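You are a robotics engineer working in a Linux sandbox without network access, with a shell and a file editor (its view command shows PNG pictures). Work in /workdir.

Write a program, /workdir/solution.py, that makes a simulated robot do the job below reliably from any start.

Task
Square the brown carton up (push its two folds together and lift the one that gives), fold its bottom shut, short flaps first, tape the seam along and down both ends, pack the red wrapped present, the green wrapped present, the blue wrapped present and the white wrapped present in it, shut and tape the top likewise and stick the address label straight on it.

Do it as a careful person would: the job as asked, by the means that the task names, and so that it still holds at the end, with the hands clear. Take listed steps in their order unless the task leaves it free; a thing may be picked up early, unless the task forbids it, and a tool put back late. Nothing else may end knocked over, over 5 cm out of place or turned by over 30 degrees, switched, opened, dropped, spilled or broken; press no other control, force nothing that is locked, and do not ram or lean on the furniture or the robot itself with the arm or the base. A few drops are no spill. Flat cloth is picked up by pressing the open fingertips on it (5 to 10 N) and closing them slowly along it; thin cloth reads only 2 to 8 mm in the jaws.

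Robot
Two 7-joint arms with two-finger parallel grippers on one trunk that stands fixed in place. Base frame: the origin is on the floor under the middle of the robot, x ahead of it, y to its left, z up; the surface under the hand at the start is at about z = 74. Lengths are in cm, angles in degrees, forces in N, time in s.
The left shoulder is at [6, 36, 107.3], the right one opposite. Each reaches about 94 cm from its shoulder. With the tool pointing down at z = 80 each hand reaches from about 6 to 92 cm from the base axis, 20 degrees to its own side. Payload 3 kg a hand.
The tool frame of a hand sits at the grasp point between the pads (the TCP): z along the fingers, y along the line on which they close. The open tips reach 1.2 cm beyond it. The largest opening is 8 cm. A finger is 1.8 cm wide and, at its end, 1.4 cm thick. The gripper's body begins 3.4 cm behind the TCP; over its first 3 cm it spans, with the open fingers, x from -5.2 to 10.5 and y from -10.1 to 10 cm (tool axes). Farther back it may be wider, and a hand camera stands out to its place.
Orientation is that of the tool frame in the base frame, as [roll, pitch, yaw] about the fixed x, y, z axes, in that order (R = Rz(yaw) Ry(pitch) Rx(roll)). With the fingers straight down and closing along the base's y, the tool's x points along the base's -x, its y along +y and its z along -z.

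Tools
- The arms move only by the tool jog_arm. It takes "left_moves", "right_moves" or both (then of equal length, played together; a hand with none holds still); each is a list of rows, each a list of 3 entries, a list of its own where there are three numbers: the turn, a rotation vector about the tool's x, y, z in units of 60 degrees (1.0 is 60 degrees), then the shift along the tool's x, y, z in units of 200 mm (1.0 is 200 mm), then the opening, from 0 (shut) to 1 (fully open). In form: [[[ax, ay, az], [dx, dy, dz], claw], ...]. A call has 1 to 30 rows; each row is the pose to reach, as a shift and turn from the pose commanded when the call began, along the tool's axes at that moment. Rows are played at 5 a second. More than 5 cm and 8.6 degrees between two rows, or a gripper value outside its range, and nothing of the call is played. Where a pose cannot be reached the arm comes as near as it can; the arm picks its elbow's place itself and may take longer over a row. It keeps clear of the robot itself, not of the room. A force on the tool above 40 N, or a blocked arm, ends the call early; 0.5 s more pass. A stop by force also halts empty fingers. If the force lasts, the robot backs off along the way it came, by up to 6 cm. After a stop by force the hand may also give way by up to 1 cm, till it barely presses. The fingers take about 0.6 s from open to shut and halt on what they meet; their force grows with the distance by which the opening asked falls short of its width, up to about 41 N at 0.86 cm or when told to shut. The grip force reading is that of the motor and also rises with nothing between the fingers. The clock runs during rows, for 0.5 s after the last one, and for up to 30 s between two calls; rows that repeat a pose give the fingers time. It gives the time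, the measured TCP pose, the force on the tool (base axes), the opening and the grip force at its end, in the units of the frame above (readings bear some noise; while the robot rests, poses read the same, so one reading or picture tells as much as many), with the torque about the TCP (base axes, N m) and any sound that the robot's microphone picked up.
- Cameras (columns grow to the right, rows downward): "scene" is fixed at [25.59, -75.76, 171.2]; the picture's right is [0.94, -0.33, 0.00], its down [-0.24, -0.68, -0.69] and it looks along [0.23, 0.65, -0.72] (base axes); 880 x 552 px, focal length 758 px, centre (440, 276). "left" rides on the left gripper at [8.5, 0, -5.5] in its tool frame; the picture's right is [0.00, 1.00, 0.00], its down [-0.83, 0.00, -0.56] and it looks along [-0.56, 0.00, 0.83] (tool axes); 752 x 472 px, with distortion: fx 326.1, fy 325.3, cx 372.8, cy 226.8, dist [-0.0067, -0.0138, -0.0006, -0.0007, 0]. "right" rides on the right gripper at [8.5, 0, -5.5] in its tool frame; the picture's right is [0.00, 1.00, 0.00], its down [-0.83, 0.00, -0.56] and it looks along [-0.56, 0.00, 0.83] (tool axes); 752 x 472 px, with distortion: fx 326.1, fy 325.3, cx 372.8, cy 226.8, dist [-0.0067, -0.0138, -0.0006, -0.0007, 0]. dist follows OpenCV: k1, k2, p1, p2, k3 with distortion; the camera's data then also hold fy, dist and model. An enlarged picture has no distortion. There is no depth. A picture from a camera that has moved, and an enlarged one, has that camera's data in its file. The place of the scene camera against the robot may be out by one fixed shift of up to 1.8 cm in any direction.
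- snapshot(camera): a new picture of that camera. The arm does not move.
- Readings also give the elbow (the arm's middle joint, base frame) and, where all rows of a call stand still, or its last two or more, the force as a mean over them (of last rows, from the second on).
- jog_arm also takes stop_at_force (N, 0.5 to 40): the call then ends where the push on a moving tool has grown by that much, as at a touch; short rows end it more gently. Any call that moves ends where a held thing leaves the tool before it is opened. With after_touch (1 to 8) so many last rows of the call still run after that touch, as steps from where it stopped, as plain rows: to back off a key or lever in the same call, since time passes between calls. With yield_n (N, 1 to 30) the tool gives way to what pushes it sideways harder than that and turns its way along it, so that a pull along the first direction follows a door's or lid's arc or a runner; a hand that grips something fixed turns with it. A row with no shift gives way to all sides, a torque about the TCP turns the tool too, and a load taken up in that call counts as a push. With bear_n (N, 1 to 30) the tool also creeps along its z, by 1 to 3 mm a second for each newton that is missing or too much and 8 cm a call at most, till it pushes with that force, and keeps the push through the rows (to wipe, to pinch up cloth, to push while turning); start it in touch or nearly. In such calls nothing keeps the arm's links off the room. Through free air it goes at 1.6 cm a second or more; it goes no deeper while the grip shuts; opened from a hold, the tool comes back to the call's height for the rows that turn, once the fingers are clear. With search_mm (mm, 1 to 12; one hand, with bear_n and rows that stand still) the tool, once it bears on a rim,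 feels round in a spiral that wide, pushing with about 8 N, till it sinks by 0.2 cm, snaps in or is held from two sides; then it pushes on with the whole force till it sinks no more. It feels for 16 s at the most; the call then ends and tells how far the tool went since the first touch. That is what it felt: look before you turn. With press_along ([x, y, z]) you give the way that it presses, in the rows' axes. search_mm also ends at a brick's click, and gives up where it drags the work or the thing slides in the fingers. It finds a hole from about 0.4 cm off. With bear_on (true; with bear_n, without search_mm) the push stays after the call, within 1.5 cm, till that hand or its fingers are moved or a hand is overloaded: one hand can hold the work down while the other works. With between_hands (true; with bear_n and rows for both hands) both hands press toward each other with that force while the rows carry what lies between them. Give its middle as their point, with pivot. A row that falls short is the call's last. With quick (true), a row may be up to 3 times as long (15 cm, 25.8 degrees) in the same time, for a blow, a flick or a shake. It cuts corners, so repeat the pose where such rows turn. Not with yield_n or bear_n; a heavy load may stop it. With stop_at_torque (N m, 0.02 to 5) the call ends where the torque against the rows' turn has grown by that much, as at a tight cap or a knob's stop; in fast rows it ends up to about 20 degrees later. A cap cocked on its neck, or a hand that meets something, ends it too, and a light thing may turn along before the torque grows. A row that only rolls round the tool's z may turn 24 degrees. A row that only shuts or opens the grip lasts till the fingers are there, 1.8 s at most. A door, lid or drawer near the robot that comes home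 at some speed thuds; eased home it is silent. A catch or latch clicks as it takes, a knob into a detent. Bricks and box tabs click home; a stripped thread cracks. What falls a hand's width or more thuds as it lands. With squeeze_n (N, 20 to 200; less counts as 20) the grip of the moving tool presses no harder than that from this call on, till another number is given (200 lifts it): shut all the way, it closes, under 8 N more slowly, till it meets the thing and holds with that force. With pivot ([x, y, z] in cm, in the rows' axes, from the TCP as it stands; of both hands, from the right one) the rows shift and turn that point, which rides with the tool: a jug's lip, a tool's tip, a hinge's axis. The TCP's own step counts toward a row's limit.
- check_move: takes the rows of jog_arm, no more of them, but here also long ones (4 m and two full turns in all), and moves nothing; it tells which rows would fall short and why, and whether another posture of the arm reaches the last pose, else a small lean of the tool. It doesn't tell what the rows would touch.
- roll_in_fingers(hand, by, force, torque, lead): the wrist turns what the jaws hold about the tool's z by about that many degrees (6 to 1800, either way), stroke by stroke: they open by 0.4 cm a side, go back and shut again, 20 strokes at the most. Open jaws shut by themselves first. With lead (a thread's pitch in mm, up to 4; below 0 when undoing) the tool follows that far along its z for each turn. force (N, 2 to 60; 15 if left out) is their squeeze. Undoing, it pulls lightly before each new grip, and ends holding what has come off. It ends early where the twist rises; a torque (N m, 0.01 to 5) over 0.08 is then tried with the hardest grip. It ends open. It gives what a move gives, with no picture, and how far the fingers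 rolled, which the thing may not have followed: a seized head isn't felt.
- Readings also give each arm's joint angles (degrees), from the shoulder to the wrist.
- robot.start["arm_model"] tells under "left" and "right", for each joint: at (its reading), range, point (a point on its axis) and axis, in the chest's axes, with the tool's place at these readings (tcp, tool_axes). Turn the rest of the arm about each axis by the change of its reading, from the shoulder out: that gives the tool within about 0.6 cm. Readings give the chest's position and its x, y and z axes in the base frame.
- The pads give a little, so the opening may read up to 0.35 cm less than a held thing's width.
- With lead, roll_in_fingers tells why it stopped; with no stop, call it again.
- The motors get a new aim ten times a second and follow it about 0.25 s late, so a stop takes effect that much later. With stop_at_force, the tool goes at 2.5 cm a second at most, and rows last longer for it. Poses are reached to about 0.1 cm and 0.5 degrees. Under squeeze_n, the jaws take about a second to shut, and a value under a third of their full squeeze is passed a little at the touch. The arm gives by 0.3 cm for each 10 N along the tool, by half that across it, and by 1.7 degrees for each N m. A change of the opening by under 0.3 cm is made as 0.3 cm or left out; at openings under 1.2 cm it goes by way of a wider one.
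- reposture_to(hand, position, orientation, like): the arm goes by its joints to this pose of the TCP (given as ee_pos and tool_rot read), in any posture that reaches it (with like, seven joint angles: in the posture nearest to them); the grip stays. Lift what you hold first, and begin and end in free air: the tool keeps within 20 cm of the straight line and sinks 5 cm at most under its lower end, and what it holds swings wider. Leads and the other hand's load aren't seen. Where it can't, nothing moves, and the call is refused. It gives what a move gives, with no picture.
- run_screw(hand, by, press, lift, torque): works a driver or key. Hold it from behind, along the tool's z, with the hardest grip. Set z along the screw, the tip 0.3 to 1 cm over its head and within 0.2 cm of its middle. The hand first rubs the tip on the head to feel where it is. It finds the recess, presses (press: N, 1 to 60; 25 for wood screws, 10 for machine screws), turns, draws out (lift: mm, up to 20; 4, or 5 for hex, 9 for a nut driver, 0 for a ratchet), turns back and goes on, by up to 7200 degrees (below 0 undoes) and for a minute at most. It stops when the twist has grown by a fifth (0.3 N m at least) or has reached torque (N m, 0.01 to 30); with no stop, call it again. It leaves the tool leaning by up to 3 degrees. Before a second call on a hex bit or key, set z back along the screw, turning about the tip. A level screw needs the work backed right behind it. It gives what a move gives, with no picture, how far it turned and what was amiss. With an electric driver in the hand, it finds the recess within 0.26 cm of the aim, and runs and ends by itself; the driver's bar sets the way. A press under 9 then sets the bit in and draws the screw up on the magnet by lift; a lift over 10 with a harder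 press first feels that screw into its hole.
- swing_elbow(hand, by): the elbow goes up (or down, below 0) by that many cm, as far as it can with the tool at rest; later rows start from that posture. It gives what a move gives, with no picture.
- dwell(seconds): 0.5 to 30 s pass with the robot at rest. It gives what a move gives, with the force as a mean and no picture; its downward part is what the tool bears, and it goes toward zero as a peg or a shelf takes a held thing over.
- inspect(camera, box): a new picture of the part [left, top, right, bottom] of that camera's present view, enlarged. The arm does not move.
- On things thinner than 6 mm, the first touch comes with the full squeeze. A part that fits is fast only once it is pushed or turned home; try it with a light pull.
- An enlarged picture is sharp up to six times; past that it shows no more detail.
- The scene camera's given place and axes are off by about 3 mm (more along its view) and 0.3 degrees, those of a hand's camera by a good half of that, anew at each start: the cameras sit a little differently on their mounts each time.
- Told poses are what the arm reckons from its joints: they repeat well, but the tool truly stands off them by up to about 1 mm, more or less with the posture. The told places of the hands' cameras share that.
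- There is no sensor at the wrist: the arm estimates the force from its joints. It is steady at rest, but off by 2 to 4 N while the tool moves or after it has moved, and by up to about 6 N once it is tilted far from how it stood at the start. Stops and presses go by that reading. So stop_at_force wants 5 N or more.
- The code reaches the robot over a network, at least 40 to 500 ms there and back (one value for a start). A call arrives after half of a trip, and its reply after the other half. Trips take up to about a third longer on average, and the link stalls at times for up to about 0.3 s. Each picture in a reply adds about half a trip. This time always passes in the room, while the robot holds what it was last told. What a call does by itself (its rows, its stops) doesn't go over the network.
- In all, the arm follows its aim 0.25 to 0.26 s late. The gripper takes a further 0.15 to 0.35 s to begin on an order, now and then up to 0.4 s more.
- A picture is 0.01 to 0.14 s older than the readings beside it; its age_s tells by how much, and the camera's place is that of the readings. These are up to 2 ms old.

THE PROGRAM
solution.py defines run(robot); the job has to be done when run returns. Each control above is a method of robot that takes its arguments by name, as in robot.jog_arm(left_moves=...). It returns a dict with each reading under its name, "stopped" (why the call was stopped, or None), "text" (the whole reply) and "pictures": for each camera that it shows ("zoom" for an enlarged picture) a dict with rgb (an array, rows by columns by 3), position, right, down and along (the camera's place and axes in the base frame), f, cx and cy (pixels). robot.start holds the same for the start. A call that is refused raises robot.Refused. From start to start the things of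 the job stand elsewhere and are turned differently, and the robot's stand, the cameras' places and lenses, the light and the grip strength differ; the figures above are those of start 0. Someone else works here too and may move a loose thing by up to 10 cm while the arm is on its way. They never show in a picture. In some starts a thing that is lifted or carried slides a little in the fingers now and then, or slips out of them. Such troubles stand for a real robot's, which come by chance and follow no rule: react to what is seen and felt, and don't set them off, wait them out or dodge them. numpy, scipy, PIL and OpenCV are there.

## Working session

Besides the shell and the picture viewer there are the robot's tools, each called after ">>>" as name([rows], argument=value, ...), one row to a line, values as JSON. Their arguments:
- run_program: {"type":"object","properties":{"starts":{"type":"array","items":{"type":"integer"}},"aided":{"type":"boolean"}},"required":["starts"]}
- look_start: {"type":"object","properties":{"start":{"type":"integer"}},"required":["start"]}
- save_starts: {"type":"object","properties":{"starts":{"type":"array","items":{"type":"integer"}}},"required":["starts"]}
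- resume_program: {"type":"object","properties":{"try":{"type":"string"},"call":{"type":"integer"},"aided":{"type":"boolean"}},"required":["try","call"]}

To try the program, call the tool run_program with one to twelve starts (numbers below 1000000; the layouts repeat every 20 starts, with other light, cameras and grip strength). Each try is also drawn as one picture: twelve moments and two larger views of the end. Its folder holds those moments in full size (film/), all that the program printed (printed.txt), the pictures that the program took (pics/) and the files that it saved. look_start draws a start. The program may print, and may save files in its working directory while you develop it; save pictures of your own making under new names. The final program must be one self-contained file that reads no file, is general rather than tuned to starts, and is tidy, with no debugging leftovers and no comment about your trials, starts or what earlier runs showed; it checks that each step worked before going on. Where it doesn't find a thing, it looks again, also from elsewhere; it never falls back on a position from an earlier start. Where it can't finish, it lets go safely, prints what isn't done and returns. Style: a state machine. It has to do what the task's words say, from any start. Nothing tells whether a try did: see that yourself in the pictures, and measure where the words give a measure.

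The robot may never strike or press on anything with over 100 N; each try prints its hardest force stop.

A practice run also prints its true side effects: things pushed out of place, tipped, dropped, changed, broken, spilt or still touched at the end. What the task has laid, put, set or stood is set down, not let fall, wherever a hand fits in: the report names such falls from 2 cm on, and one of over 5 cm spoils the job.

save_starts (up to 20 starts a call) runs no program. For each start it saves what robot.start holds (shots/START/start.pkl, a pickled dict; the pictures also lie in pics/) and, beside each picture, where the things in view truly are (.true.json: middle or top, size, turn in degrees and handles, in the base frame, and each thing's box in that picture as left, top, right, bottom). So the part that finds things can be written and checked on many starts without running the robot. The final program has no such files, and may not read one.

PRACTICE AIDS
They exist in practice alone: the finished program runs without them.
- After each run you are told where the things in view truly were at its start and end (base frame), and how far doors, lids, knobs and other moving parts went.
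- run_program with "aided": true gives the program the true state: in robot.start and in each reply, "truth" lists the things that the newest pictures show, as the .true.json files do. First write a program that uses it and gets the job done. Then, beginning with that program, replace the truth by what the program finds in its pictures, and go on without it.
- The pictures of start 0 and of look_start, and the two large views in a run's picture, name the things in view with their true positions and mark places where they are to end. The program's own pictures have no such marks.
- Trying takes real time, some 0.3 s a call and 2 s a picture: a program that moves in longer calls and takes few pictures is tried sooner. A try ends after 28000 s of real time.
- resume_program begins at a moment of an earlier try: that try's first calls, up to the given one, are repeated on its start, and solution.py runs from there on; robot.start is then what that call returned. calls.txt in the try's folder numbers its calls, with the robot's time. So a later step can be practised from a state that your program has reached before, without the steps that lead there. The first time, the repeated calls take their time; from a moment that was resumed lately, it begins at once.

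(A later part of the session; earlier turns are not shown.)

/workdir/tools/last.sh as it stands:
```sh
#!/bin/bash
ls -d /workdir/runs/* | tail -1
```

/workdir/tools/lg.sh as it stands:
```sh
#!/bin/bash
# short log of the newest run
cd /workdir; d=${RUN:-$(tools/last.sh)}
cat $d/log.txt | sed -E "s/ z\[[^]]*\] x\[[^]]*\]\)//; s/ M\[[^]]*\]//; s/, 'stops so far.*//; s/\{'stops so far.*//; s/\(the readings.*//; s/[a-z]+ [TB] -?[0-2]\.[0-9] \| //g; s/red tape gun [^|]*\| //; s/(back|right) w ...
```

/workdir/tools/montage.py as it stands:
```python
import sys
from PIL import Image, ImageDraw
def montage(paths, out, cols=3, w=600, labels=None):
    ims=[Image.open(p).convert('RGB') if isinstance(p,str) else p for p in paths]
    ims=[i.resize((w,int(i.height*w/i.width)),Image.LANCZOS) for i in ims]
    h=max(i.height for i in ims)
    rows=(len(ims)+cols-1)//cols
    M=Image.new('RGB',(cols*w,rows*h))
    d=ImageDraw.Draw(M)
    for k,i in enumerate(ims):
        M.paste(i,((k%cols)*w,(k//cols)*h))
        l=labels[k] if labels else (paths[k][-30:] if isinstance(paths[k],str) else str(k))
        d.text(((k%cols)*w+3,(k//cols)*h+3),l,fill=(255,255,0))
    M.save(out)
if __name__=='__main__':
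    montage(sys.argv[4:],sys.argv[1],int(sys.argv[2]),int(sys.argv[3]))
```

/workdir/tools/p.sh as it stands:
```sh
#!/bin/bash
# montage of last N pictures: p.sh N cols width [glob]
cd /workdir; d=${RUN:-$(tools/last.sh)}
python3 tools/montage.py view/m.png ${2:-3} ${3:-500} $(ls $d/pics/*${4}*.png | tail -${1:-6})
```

>>> resume_program(try="038_start10", call=341, aided=true)

```text
start 10: the program ran to its end; ended at 596 s after 19 calls; force stops 0; side effects: parcel label is still touched; picture: runs/039_start10/film.png
truly, at the start (base frame, cm): brown carton middle [61.5, -6.0, 74.2], turned -90.0 degrees; wrapped present middle [60.8, 24.4, 76.5], turned -83.0 degrees; brown carton inside top [57.0, -6.0, 81.8], turned -90.0 degrees; wrapped present middle [61.4, 14.4, 76.7], turned -90.0 degrees; wrapped present middle [52.4, 23.8, 76.2], turned -88.0 degrees; wrapped present middle [53.0, 13.8, 76.4], turned -81.0 degrees; address label middle [75.4, 19.5, 81.5], turned -90.0 degrees; brown carton back bottom flap middle [52.6, -21.0, 75.1], turned to 0.0 degrees (shut 90.0, open 0.0); brown carton front bottom flap middle [52.6, -6.0, 74.2], turned to 0.0 degrees (shut 90.0, open 0.0); brown carton right bottom flap middle [53.0, -24.5, 74.4], turned to -0.0 degrees (shut 90.0, open 0.0); brown carton left bottom flap middle [53.0, -2.5, 74.8], turned to 0.0 degrees (shut 90.0, open 0.0); brown carton back wall middle [61.5, -21.0, 75.1], turned to 178.0 degrees (shut 90.0, open 0.0); present board middle [56.9, 19.1, 74.4], turned -86.0 degrees; brown carton right wall middle [61.5, -24.5, 74.4], turned to 2.0 degrees (shut 90.0, open 0.0); brown carton left wall middle [61.5, -2.5, 74.8], turned to 2.0 degrees (shut 90.0,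 open 0.0); brown carton back top flap middle [70.4, -21.0, 75.1], turned to 0.0 degrees (shut 90.0, open 0.0)
truly, at the end (base frame, cm): brown carton middle [55.8, -4.6, 79.2], turned 12.0 degrees; address label middle [74.4, 19.5, 94.0], turned -90.0 degrees; brown carton right top flap middle [64.8, -10.7, 83.9], turned to 90.0 degrees (shut 90.0, open 0.0); brown carton right wall middle [68.5, -9.8, 79.2], turned to 87.7 degrees (shut 90.0, open 0.0); label feeder middle [78.0, 19.5, 77.7], turned -90.0 degrees; brown carton front top flap middle [56.5, -8.3, 84.3], turned to 90.3 degrees (shut 90.0, open 0.0); brown carton back top flap middle [58.6, -15.8, 84.3], turned to 90.3 degrees (shut 90.0, open 0.0); present board middle [56.9, 19.1, 74.4], turned -86.0 degrees; carton leaflet middle [94.5, -8.5, 87.3], turned -90.0 degrees; brown carton front bottom flap middle [56.5, -8.3, 74.2], turned to 90.0 degrees (shut 90.0, open 0.0); brown carton left top flap middle [50.3, -13.4, 83.9], turned to 90.0 degrees (shut 90.0, open 0.0); brown carton back wall middle [59.4, -19.5, 79.2], turned to 92.3 degrees (shut 90.0, open 0.0); brown carton left wall middle [46.6, -14.3, 79.2], turned to 87.7 degrees (shut 90.0, open 0.0)
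truly, parts that move: brown carton back bottom flap turns from 90 (shut) to 0 (open) degrees: 0 at the start, 0 to 90 on the way, 90 at the end; brown carton front bottom flap turns from 90 (shut) to 0 (open) degrees: 0 at the start, 0 to 90 on the way, 90 at the end; brown carton right bottom flap turns from 90 (shut) to 0 (open) degrees: -0 at the start, -0 to -0 on the way, -0 at the end; brown carton left bottom flap turns from 90 (shut) to 0 (open) degrees: 0 at the start, 0 to 0 on the way, 0 at the end; brown carton back wall turns from 90 (shut) to 0 (open) degrees: 178 at the start, 92.3 to 178 on the way, 92.3 at the end; brown carton right wall turns from 90 (shut) to 0 (open) degrees: 2 at the start, 2 to 87.7 on the way, 87.7 at the end; brown carton left wall turns from 90 (shut) to 0 (open) degrees: 2 at the start, 2 to 87.7 on the way, 87.7 at the end; brown carton back top flap turns from 90 (shut) to 0 (open) degrees: 0 at the start, 0 to 90.3 on the way, 90.3 at the end
```

```bash
cd /workdir; W=260 tools/lg.sh | cut -c1-200; tools/p.sh 6 3 620 zoom
```

```text
    l P([68.91,19.39,92.41] err [-0.02,-0.11,-0.01] 0.3 F[-3.3,-0.8,-0.1] o4.45 g0.1 q[14,23,-6,117,-86,4,5]
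    r P([72.28,1.75,94.5] err [-0.08,-0.05,-0.03] 0.1 F[0.8,-1.3,-0.5] o6.01 g0.2 q[-4,45,36,89,33,37,-93]
    l P([70.26,19.48,82.39] err [0.03,-0.02,-0.03] 0.3 F[-2.5,-0.5,-0.4] o4.45 g0.1 q[12,38,-2,105,-115,6,34]
open {'name': 'address label','centre': [75.4,19.5,81.5],'size': [7.6,11.4,0.0],'yaw': -90.0,'tilt': 0,'foot_top_z': [81.4,81.6]} {'name': 'label feeder','centre': [78.0,19.5,77.7],'size': [12.0,11.8,
#346 t=586.2 grip 
    l P([70.16,19.46,82.97] err [-0.07,-0.04,0.55] 0.6 F[-10.1,1.4,7.9] o0.7 g17.5 q[11,37,-1,106,-117,6,36]
shut {'name': 'address label','centre': [75.5,19.5,82.2],'size': [7.6,11.4,0.0],'yaw': -90.0,'tilt': 0,'foot_top_z': [81.5,82.8]} {'name': 'label feeder','centre': [78.0,19.5,77.7],'size': [12.0,11.8,
    l P([70.37,19.63,84.92] err [0.02,0.13,0.07] 0.3 F[-3.5,1.4,-1.5] o0.04 g34.3 q[9,34,2,107,-126,10,43]
2.5 {'name': 'address label','centre': [75.5,19.6,83.2],'size': [7.6,11.4,0.0],'yaw': -90.0,'tilt': 10,'foot_top_z': [81.5,84.9]} {'name': 'label feeder','centre': [78.0,19.5,77.7],'size': [12.0,11.8,
    l P([71.3,19.49,88.28] err [0.02,-0.01,0.01] 0.2 F[-3.0,2.2,-1.8] o0.04 g33.2 q[7,31,5,108,-132,14,48]
6 {'name': 'address label','centre': [75.9,19.5,84.9],'size': [7.6,11.4,0.0],'yaw': -90.0,'tilt': 38,'foot_top_z': [81.5,88.3]} {'name': 'label feeder','centre': [78.0,19.5,77.7],'size': [12.0,11.8,7.
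    l P([71.82,19.53,94.3] err [0.04,0.03,0.03] 0.2 F[-1.1,-1.2,-1.0] o0.04 g34.2 q[10,25,0,110,-118,9,35]
12 {'name': 'address label','centre': [75.6,19.5,90.0],'size': [7.6,11.4,0.0],'yaw': -90.0,'tilt': 51,'foot_top_z': [85.8,94.3]} {'name': 'label feeder','centre': [78.0,19.5,77.7],'size': [12.0,11.8,7
    l P([69.54,19.48,96.95] err [-0.03,-0.02,0.04] 0.2 F[-2.0,-1.3,-2.2] o0.04 g33.7 q[6,17,10,122,-150,33,66]
15 {'name': 'address label','centre': [74.4,19.5,94.0],'size': [7.6,11.4,0.0],'yaw': -90.0,'tilt': 35,'foot_top_z': [91.1,97.0]} {'name': 'label feeder','centre': [78.0,19.5,77.7],'size': [12.0,11.8,7
SAVED x call 360
```

View /workdir/view/m.png

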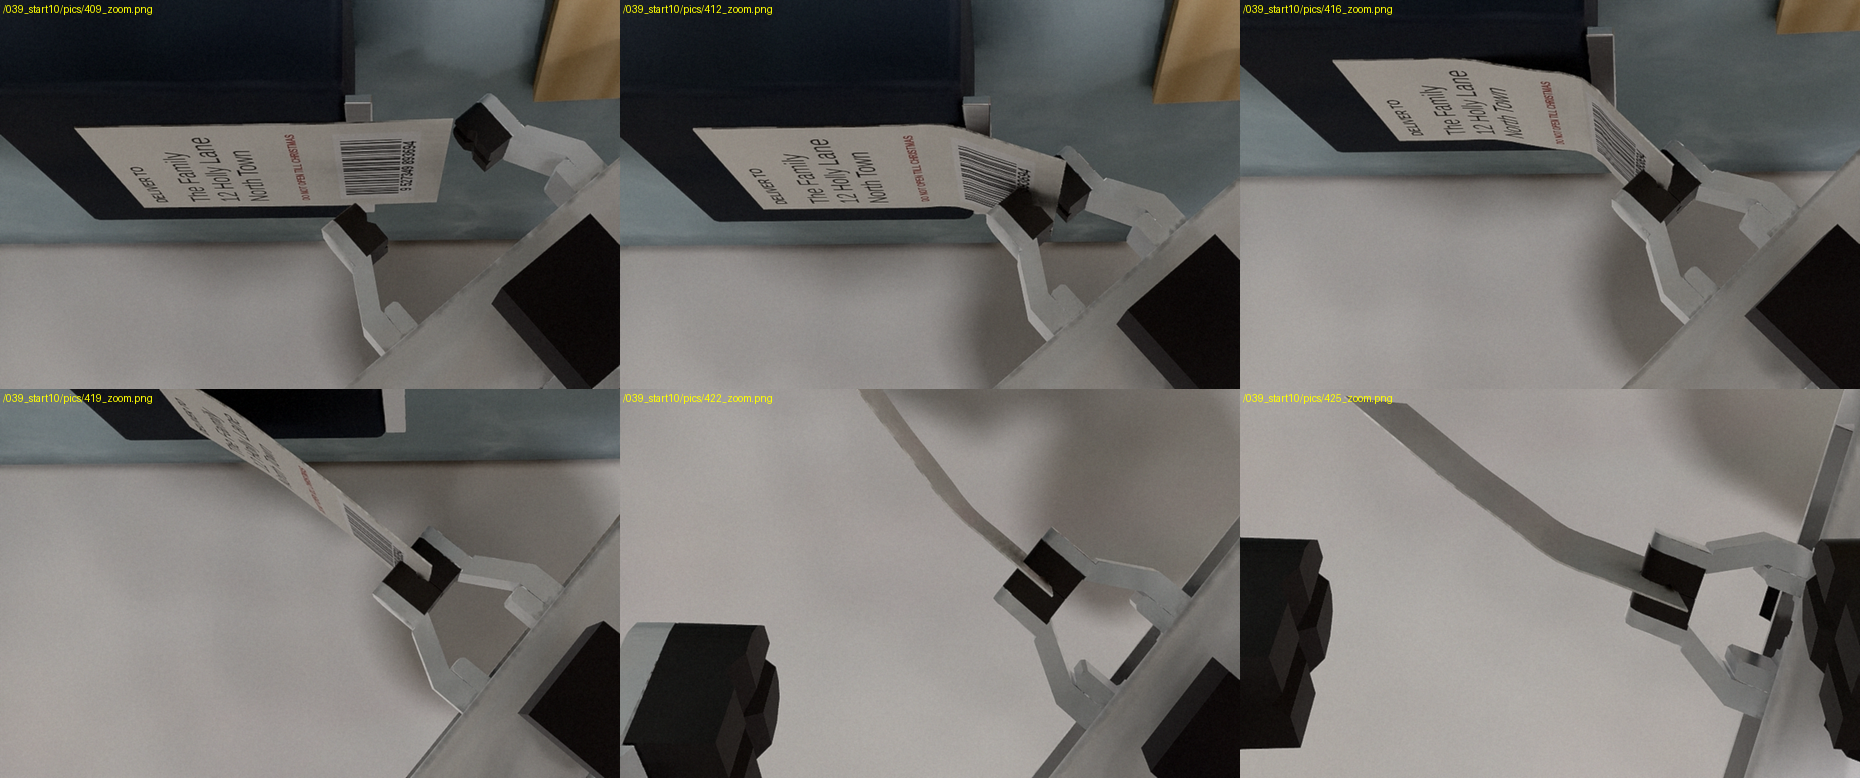

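```bash
cd /workdir && ls && cat dev/lib.py
```

```text
dev
pics
runs
shots
solution.py
start0
tools
view
import numpy as np, json, os, sys, time, pickle
from scipy.spatial.transform import Rotation as Rot
SIDES=('left','right')
X,Y,Z=np.eye(3)
def vec(*a): return np.array(a,float)
def unit(v): v=np.asarray(v,float); return v/np.linalg.norm(v)
def rot(axis,deg): return Rot.from_rotvec(unit(axis)*np.radians(deg)).as_matrix()
def rotvec(R): return np.degrees(Rot.from_matrix(R).as_rotvec())
def heading(deg): return vec(np.cos(np.radians(deg)),np.sin(np.radians(deg)),0)
def wrap(a,p=360): return (a+p/2)%p-p/2
class Pose:
    def __init__(s,p,R=None): s.p=np.array(p,float); s.R=np.eye(3) if R is None else np.array(R,float)
    def __matmul__(s,o):
        if isinstance(o,Pose): return Pose(s.p+s.R@o.p,s.R@o.R)
        return np.asarray(o,float)@s.R.T+s.p
    def inv(s): return Pose(-s.R.T@s.p,s.R.T)
    def moved(s,d): return Pose(s.p+np.asarray(d,float),s.R)
    def turned(s,axis,deg,about=None):
        Q=rot(axis,deg); c=s.p if about is None else np.asarray(about,float)
        return Pose(c+Q@(s.p-c),Q@s.R)
    def toward(s,o,f): return Pose(s.p+f*(o.p-s.p), s.R@Rot.from_rotvec(f*Rot.from_matrix(s.R.T@o.R).as_rotvec()).as_matrix())
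    def gap(s,o): return np.linalg.norm(s.p-o.p), np.linalg.norm(rotvec(s.R.T@o.R))
    def __repr__(s): return f'P({np.round(s.p,2).tolist()} z{np.round(s.R[:,2],2).tolist()} x{np.round(s.R[:,0],2).tolist()})'
def frame(z,x):
    z=unit(z); x=unit(np.asarray(x,float)-z*np.dot(x,z)); return np.column_stack([x,np.cross(z,x),z])
def down(yaw=0): return frame(-Z,-heading(yaw))
LOG=None
def log(*a):
    global LOG
    if LOG is None: LOG=open('log.txt','a')
    print(*a,file=LOG,flush=True)
class Short(Exception): pass
class Bot:
    strict=True
    def __init__(s,robot):
        s.robot=robot; s.n=0; s.truth={}; s.read(robot.start)
        s.aim={h:s.pose[h] for h in SIDES}; s.claw={h:min(8,s.opening[h]) for h in SIDES}
    def read(s,r):
        s.last=r
        for t in r.get('truth') or []:
            k=t['name']+(str(t['size']) if t['name']=='wrapped present' else '')
            s.truth[k]=t
        if 'left_ee_pos' not in r: return
        s.t=r['t']
        s.pose={h:Pose(r[h+'_ee_pos'],Rot.from_euler('xyz',r[h+'_tool_rot'],degrees=True).as_matrix()) for h in SIDES}
        s.force={h:np.array(r[h+'_force']) for h in SIDES}
        s.moment={h:np.array(r[h+'_moment']) for h in SIDES}
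        s.opening={h:r[h+'_opening'] for h in SIDES}
        s.joints={h:np.array(r[h+'_joint angles']) for h in SIDES}
    def call(s,name,**k):
        s.n+=1; r=getattr(s.robot,name)(**k); s.read(r); return r
    def report(s,tag,hands):
        r=s.last
        extra={k:v for k,v in r.items() if not any(k.endswith(e) for e in ('ee_pos','tool_rot','_force','moment','opening','joint angles','elbow','chest position','chest axes','z of','mean force')) and k not in('text','t','pictures','truth') and not k.startswith('stopped in') and v}
        extra={k:str(v)[:110] for k,v in extra.items()}
        log(f'#{s.n} t={s.t} {tag}',extra or '')
        for h in hands:
            d,a=s.aim[h].gap(s.pose[h])
            log(f'    {h[0]} {s.pose[h]} err {np.round(s.pose[h].p-s.aim[h].p,2).tolist()} {a:.1f} F{s.force[h].tolist()} M{s.moment[h].tolist()} o{s.opening[h]} g{r[h+"_grasp_force"]} q{np.round(s.joints[h]).astype(int).tolist()}')
    def go(s,left=None,right=None,step=4.5,turn=8.0,tag='',**opts):
        """left/right: list of Pose or (Pose, claw)."""
        paths={h:(p if isinstance(p,list) else [p]) for h,p in (('left',left),('right',right)) if p is not None}
        n=max(len(p) for p in paths.values())
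        rows={h:[] for h in paths}; cur={h:(s.aim[h],s.claw[h]) for h in paths}
        for i in range(n):
            nxt={}
            for h,p in paths.items():
                w=p[min(i,len(p)-1)]
                nxt[h]=(w if isinstance(w,tuple) else (w,cur[h][1]))
            m=1
            for h in paths:
                d,a=cur[h][0].gap(nxt[h][0]); m=max(m,int(np.ceil(max(d/step,a/turn)-1e-6)))
            for h in paths:
                for k in range(1,m+1): rows[h].append((cur[h][0].toward(nxt[h][0],k/m),cur[h][1]+(nxt[h][1]-cur[h][1])*k/m))
            cur=nxt
        total=len(next(iter(rows.values()))); calls=-(-total//30); size=-(-total//calls)
        for i in range(0,total,size):
            args={}
            for h in rows:
                inv=s.aim[h].inv(); out=[]
                for P,c in rows[h][i:i+size]:
                    D=inv@P; out.append([(rotvec(D.R)/60).tolist(),(D.p/20).tolist(),float(np.clip(c/8,0,1))])
                args[h+'_moves']=out
            c0=dict(s.claw); r=s.call('jog_arm',**args,**opts)
            for h in rows: s.aim[h],s.claw[h]=rows[h][min(i+size,total)-1]
            s.report(tag,list(rows))
            short=any('out of reach' in k for k in r)
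            if r['stopped'] or short or opts.get('bear_n') or opts.get('yield_n'):
                for h in rows: s.aim[h]=s.pose[h]
                if r['stopped'] or short:
                    for h in rows:
                        if abs(s.claw[h]-c0[h])>0.01: s.claw[h]=s.opening[h]
                    if s.strict and (short or 'passed its limit' in str(r['stopped'])): raise Short(tag)
                    return r['stopped'] or 'short'
        return None
    def grip(s,h,claw,**o):
        return s.go(**{h:[(s.aim[h],claw)]},tag='grip',**o)
    def repose(s,h,P,like=None):
        k=dict(hand=h,position=P.p.tolist(),orientation=Rot.from_matrix(P.R).as_euler('xyz',degrees=True).tolist())
        if like is not None: k['like']=[float(v) for v in like]
        s.call('reposture_to',**k); s.aim[h]=P; s.report('repose',[h])
    def wait(s,t):
        s.call('dwell',seconds=t); s.report('dwell',SIDES)
    def snap(s,cam):
        r=s.call('snapshot',camera=cam); return r['pictures'][cam]
    def zoom(s,cam,box):
        r=s.call('inspect',camera=cam,box=[int(round(b)) for b in box]); return r['pictures']['zoom']
    def watch(s,p,radius=22,tag=''):
        """scene zoom on a point"""
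        c=s.scene; d=np.asarray(p,float)-c['position']; z=d@c['along']
        u=c['cx']+c['f']*(d@c['right'])/z; v=c['cy']+c['f']*(d@c['down'])/z; r=c['f']*radius/z
        r=min(r,275); u=np.clip(u,r*1.59,880-r*1.59); v=np.clip(v,r,552-r)
        pic=s.zoom('scene',[max(0,u-r*1.59),v-r,min(880,u+r*1.59),v+r]); s.show(tag); return pic
    def show(s,tag=''):
        T=s.last.get('truth') or []
        log(f'  [{s.n}] truth {tag}:',' | '.join((t['name'].replace('brown carton ','').replace(' flap','').replace('bottom','B').replace('top','T')+(f" {t['now']}" if 'now' in t else f" {t.get('centre',t.get('top'))} y{t.get('yaw')} t{t.get('tilt')}")) for t in sorted(T,key=lambda t:(t['name'][-9:],t['name'])) if ('carton' in t['name'] and 'leaflet' not in t['name'] and 'inside' not in t['name'] and abs(t.get('now',1))>0.5) or 'gun' in t['name']))
    def save(s,name,**extra):
        pickle.dump(dict(aim=s.aim,claw=s.claw,n=s.n,truth=s.truth,scene=s.scene,pose=s.pose,extra=extra),open(f'state_{name}.pkl','wb')); log('SAVED',name,'call',s.n)
    def load(s,path):
        d=pickle.load(open(path,'rb')); s.aim=d['aim']; s.claw=d['claw']; s.n=d['n']; s.truth={**d['truth'],**s.truth}; s.scene=d['scene']; return d['extra']
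def begin(robot):
    b=Bot(robot)
    if 'scene' in robot.start.get('pictures',{}): b.scene={k:v for k,v in robot.start['pictures']['scene'].items() if k!='rgb'}
    return b
CAM=Pose([8.5,0,-5.5],np.column_stack([[0,1,0],[-0.8268,0,-0.5625],[-0.5625,0,0.8268]]))
def look_pose(cam_pos,target,up):
    """tool pose that puts the hand camera at cam_pos looking at target, picture's up along `up`"""
    a=unit(np.asarray(target,float)-cam_pos); d=unit(-np.asarray(up,float)+a*np.dot(up,a)); r=np.cross(d,a)
    return Pose(cam_pos,np.column_stack([r,d,a]))@CAM.inv()
```

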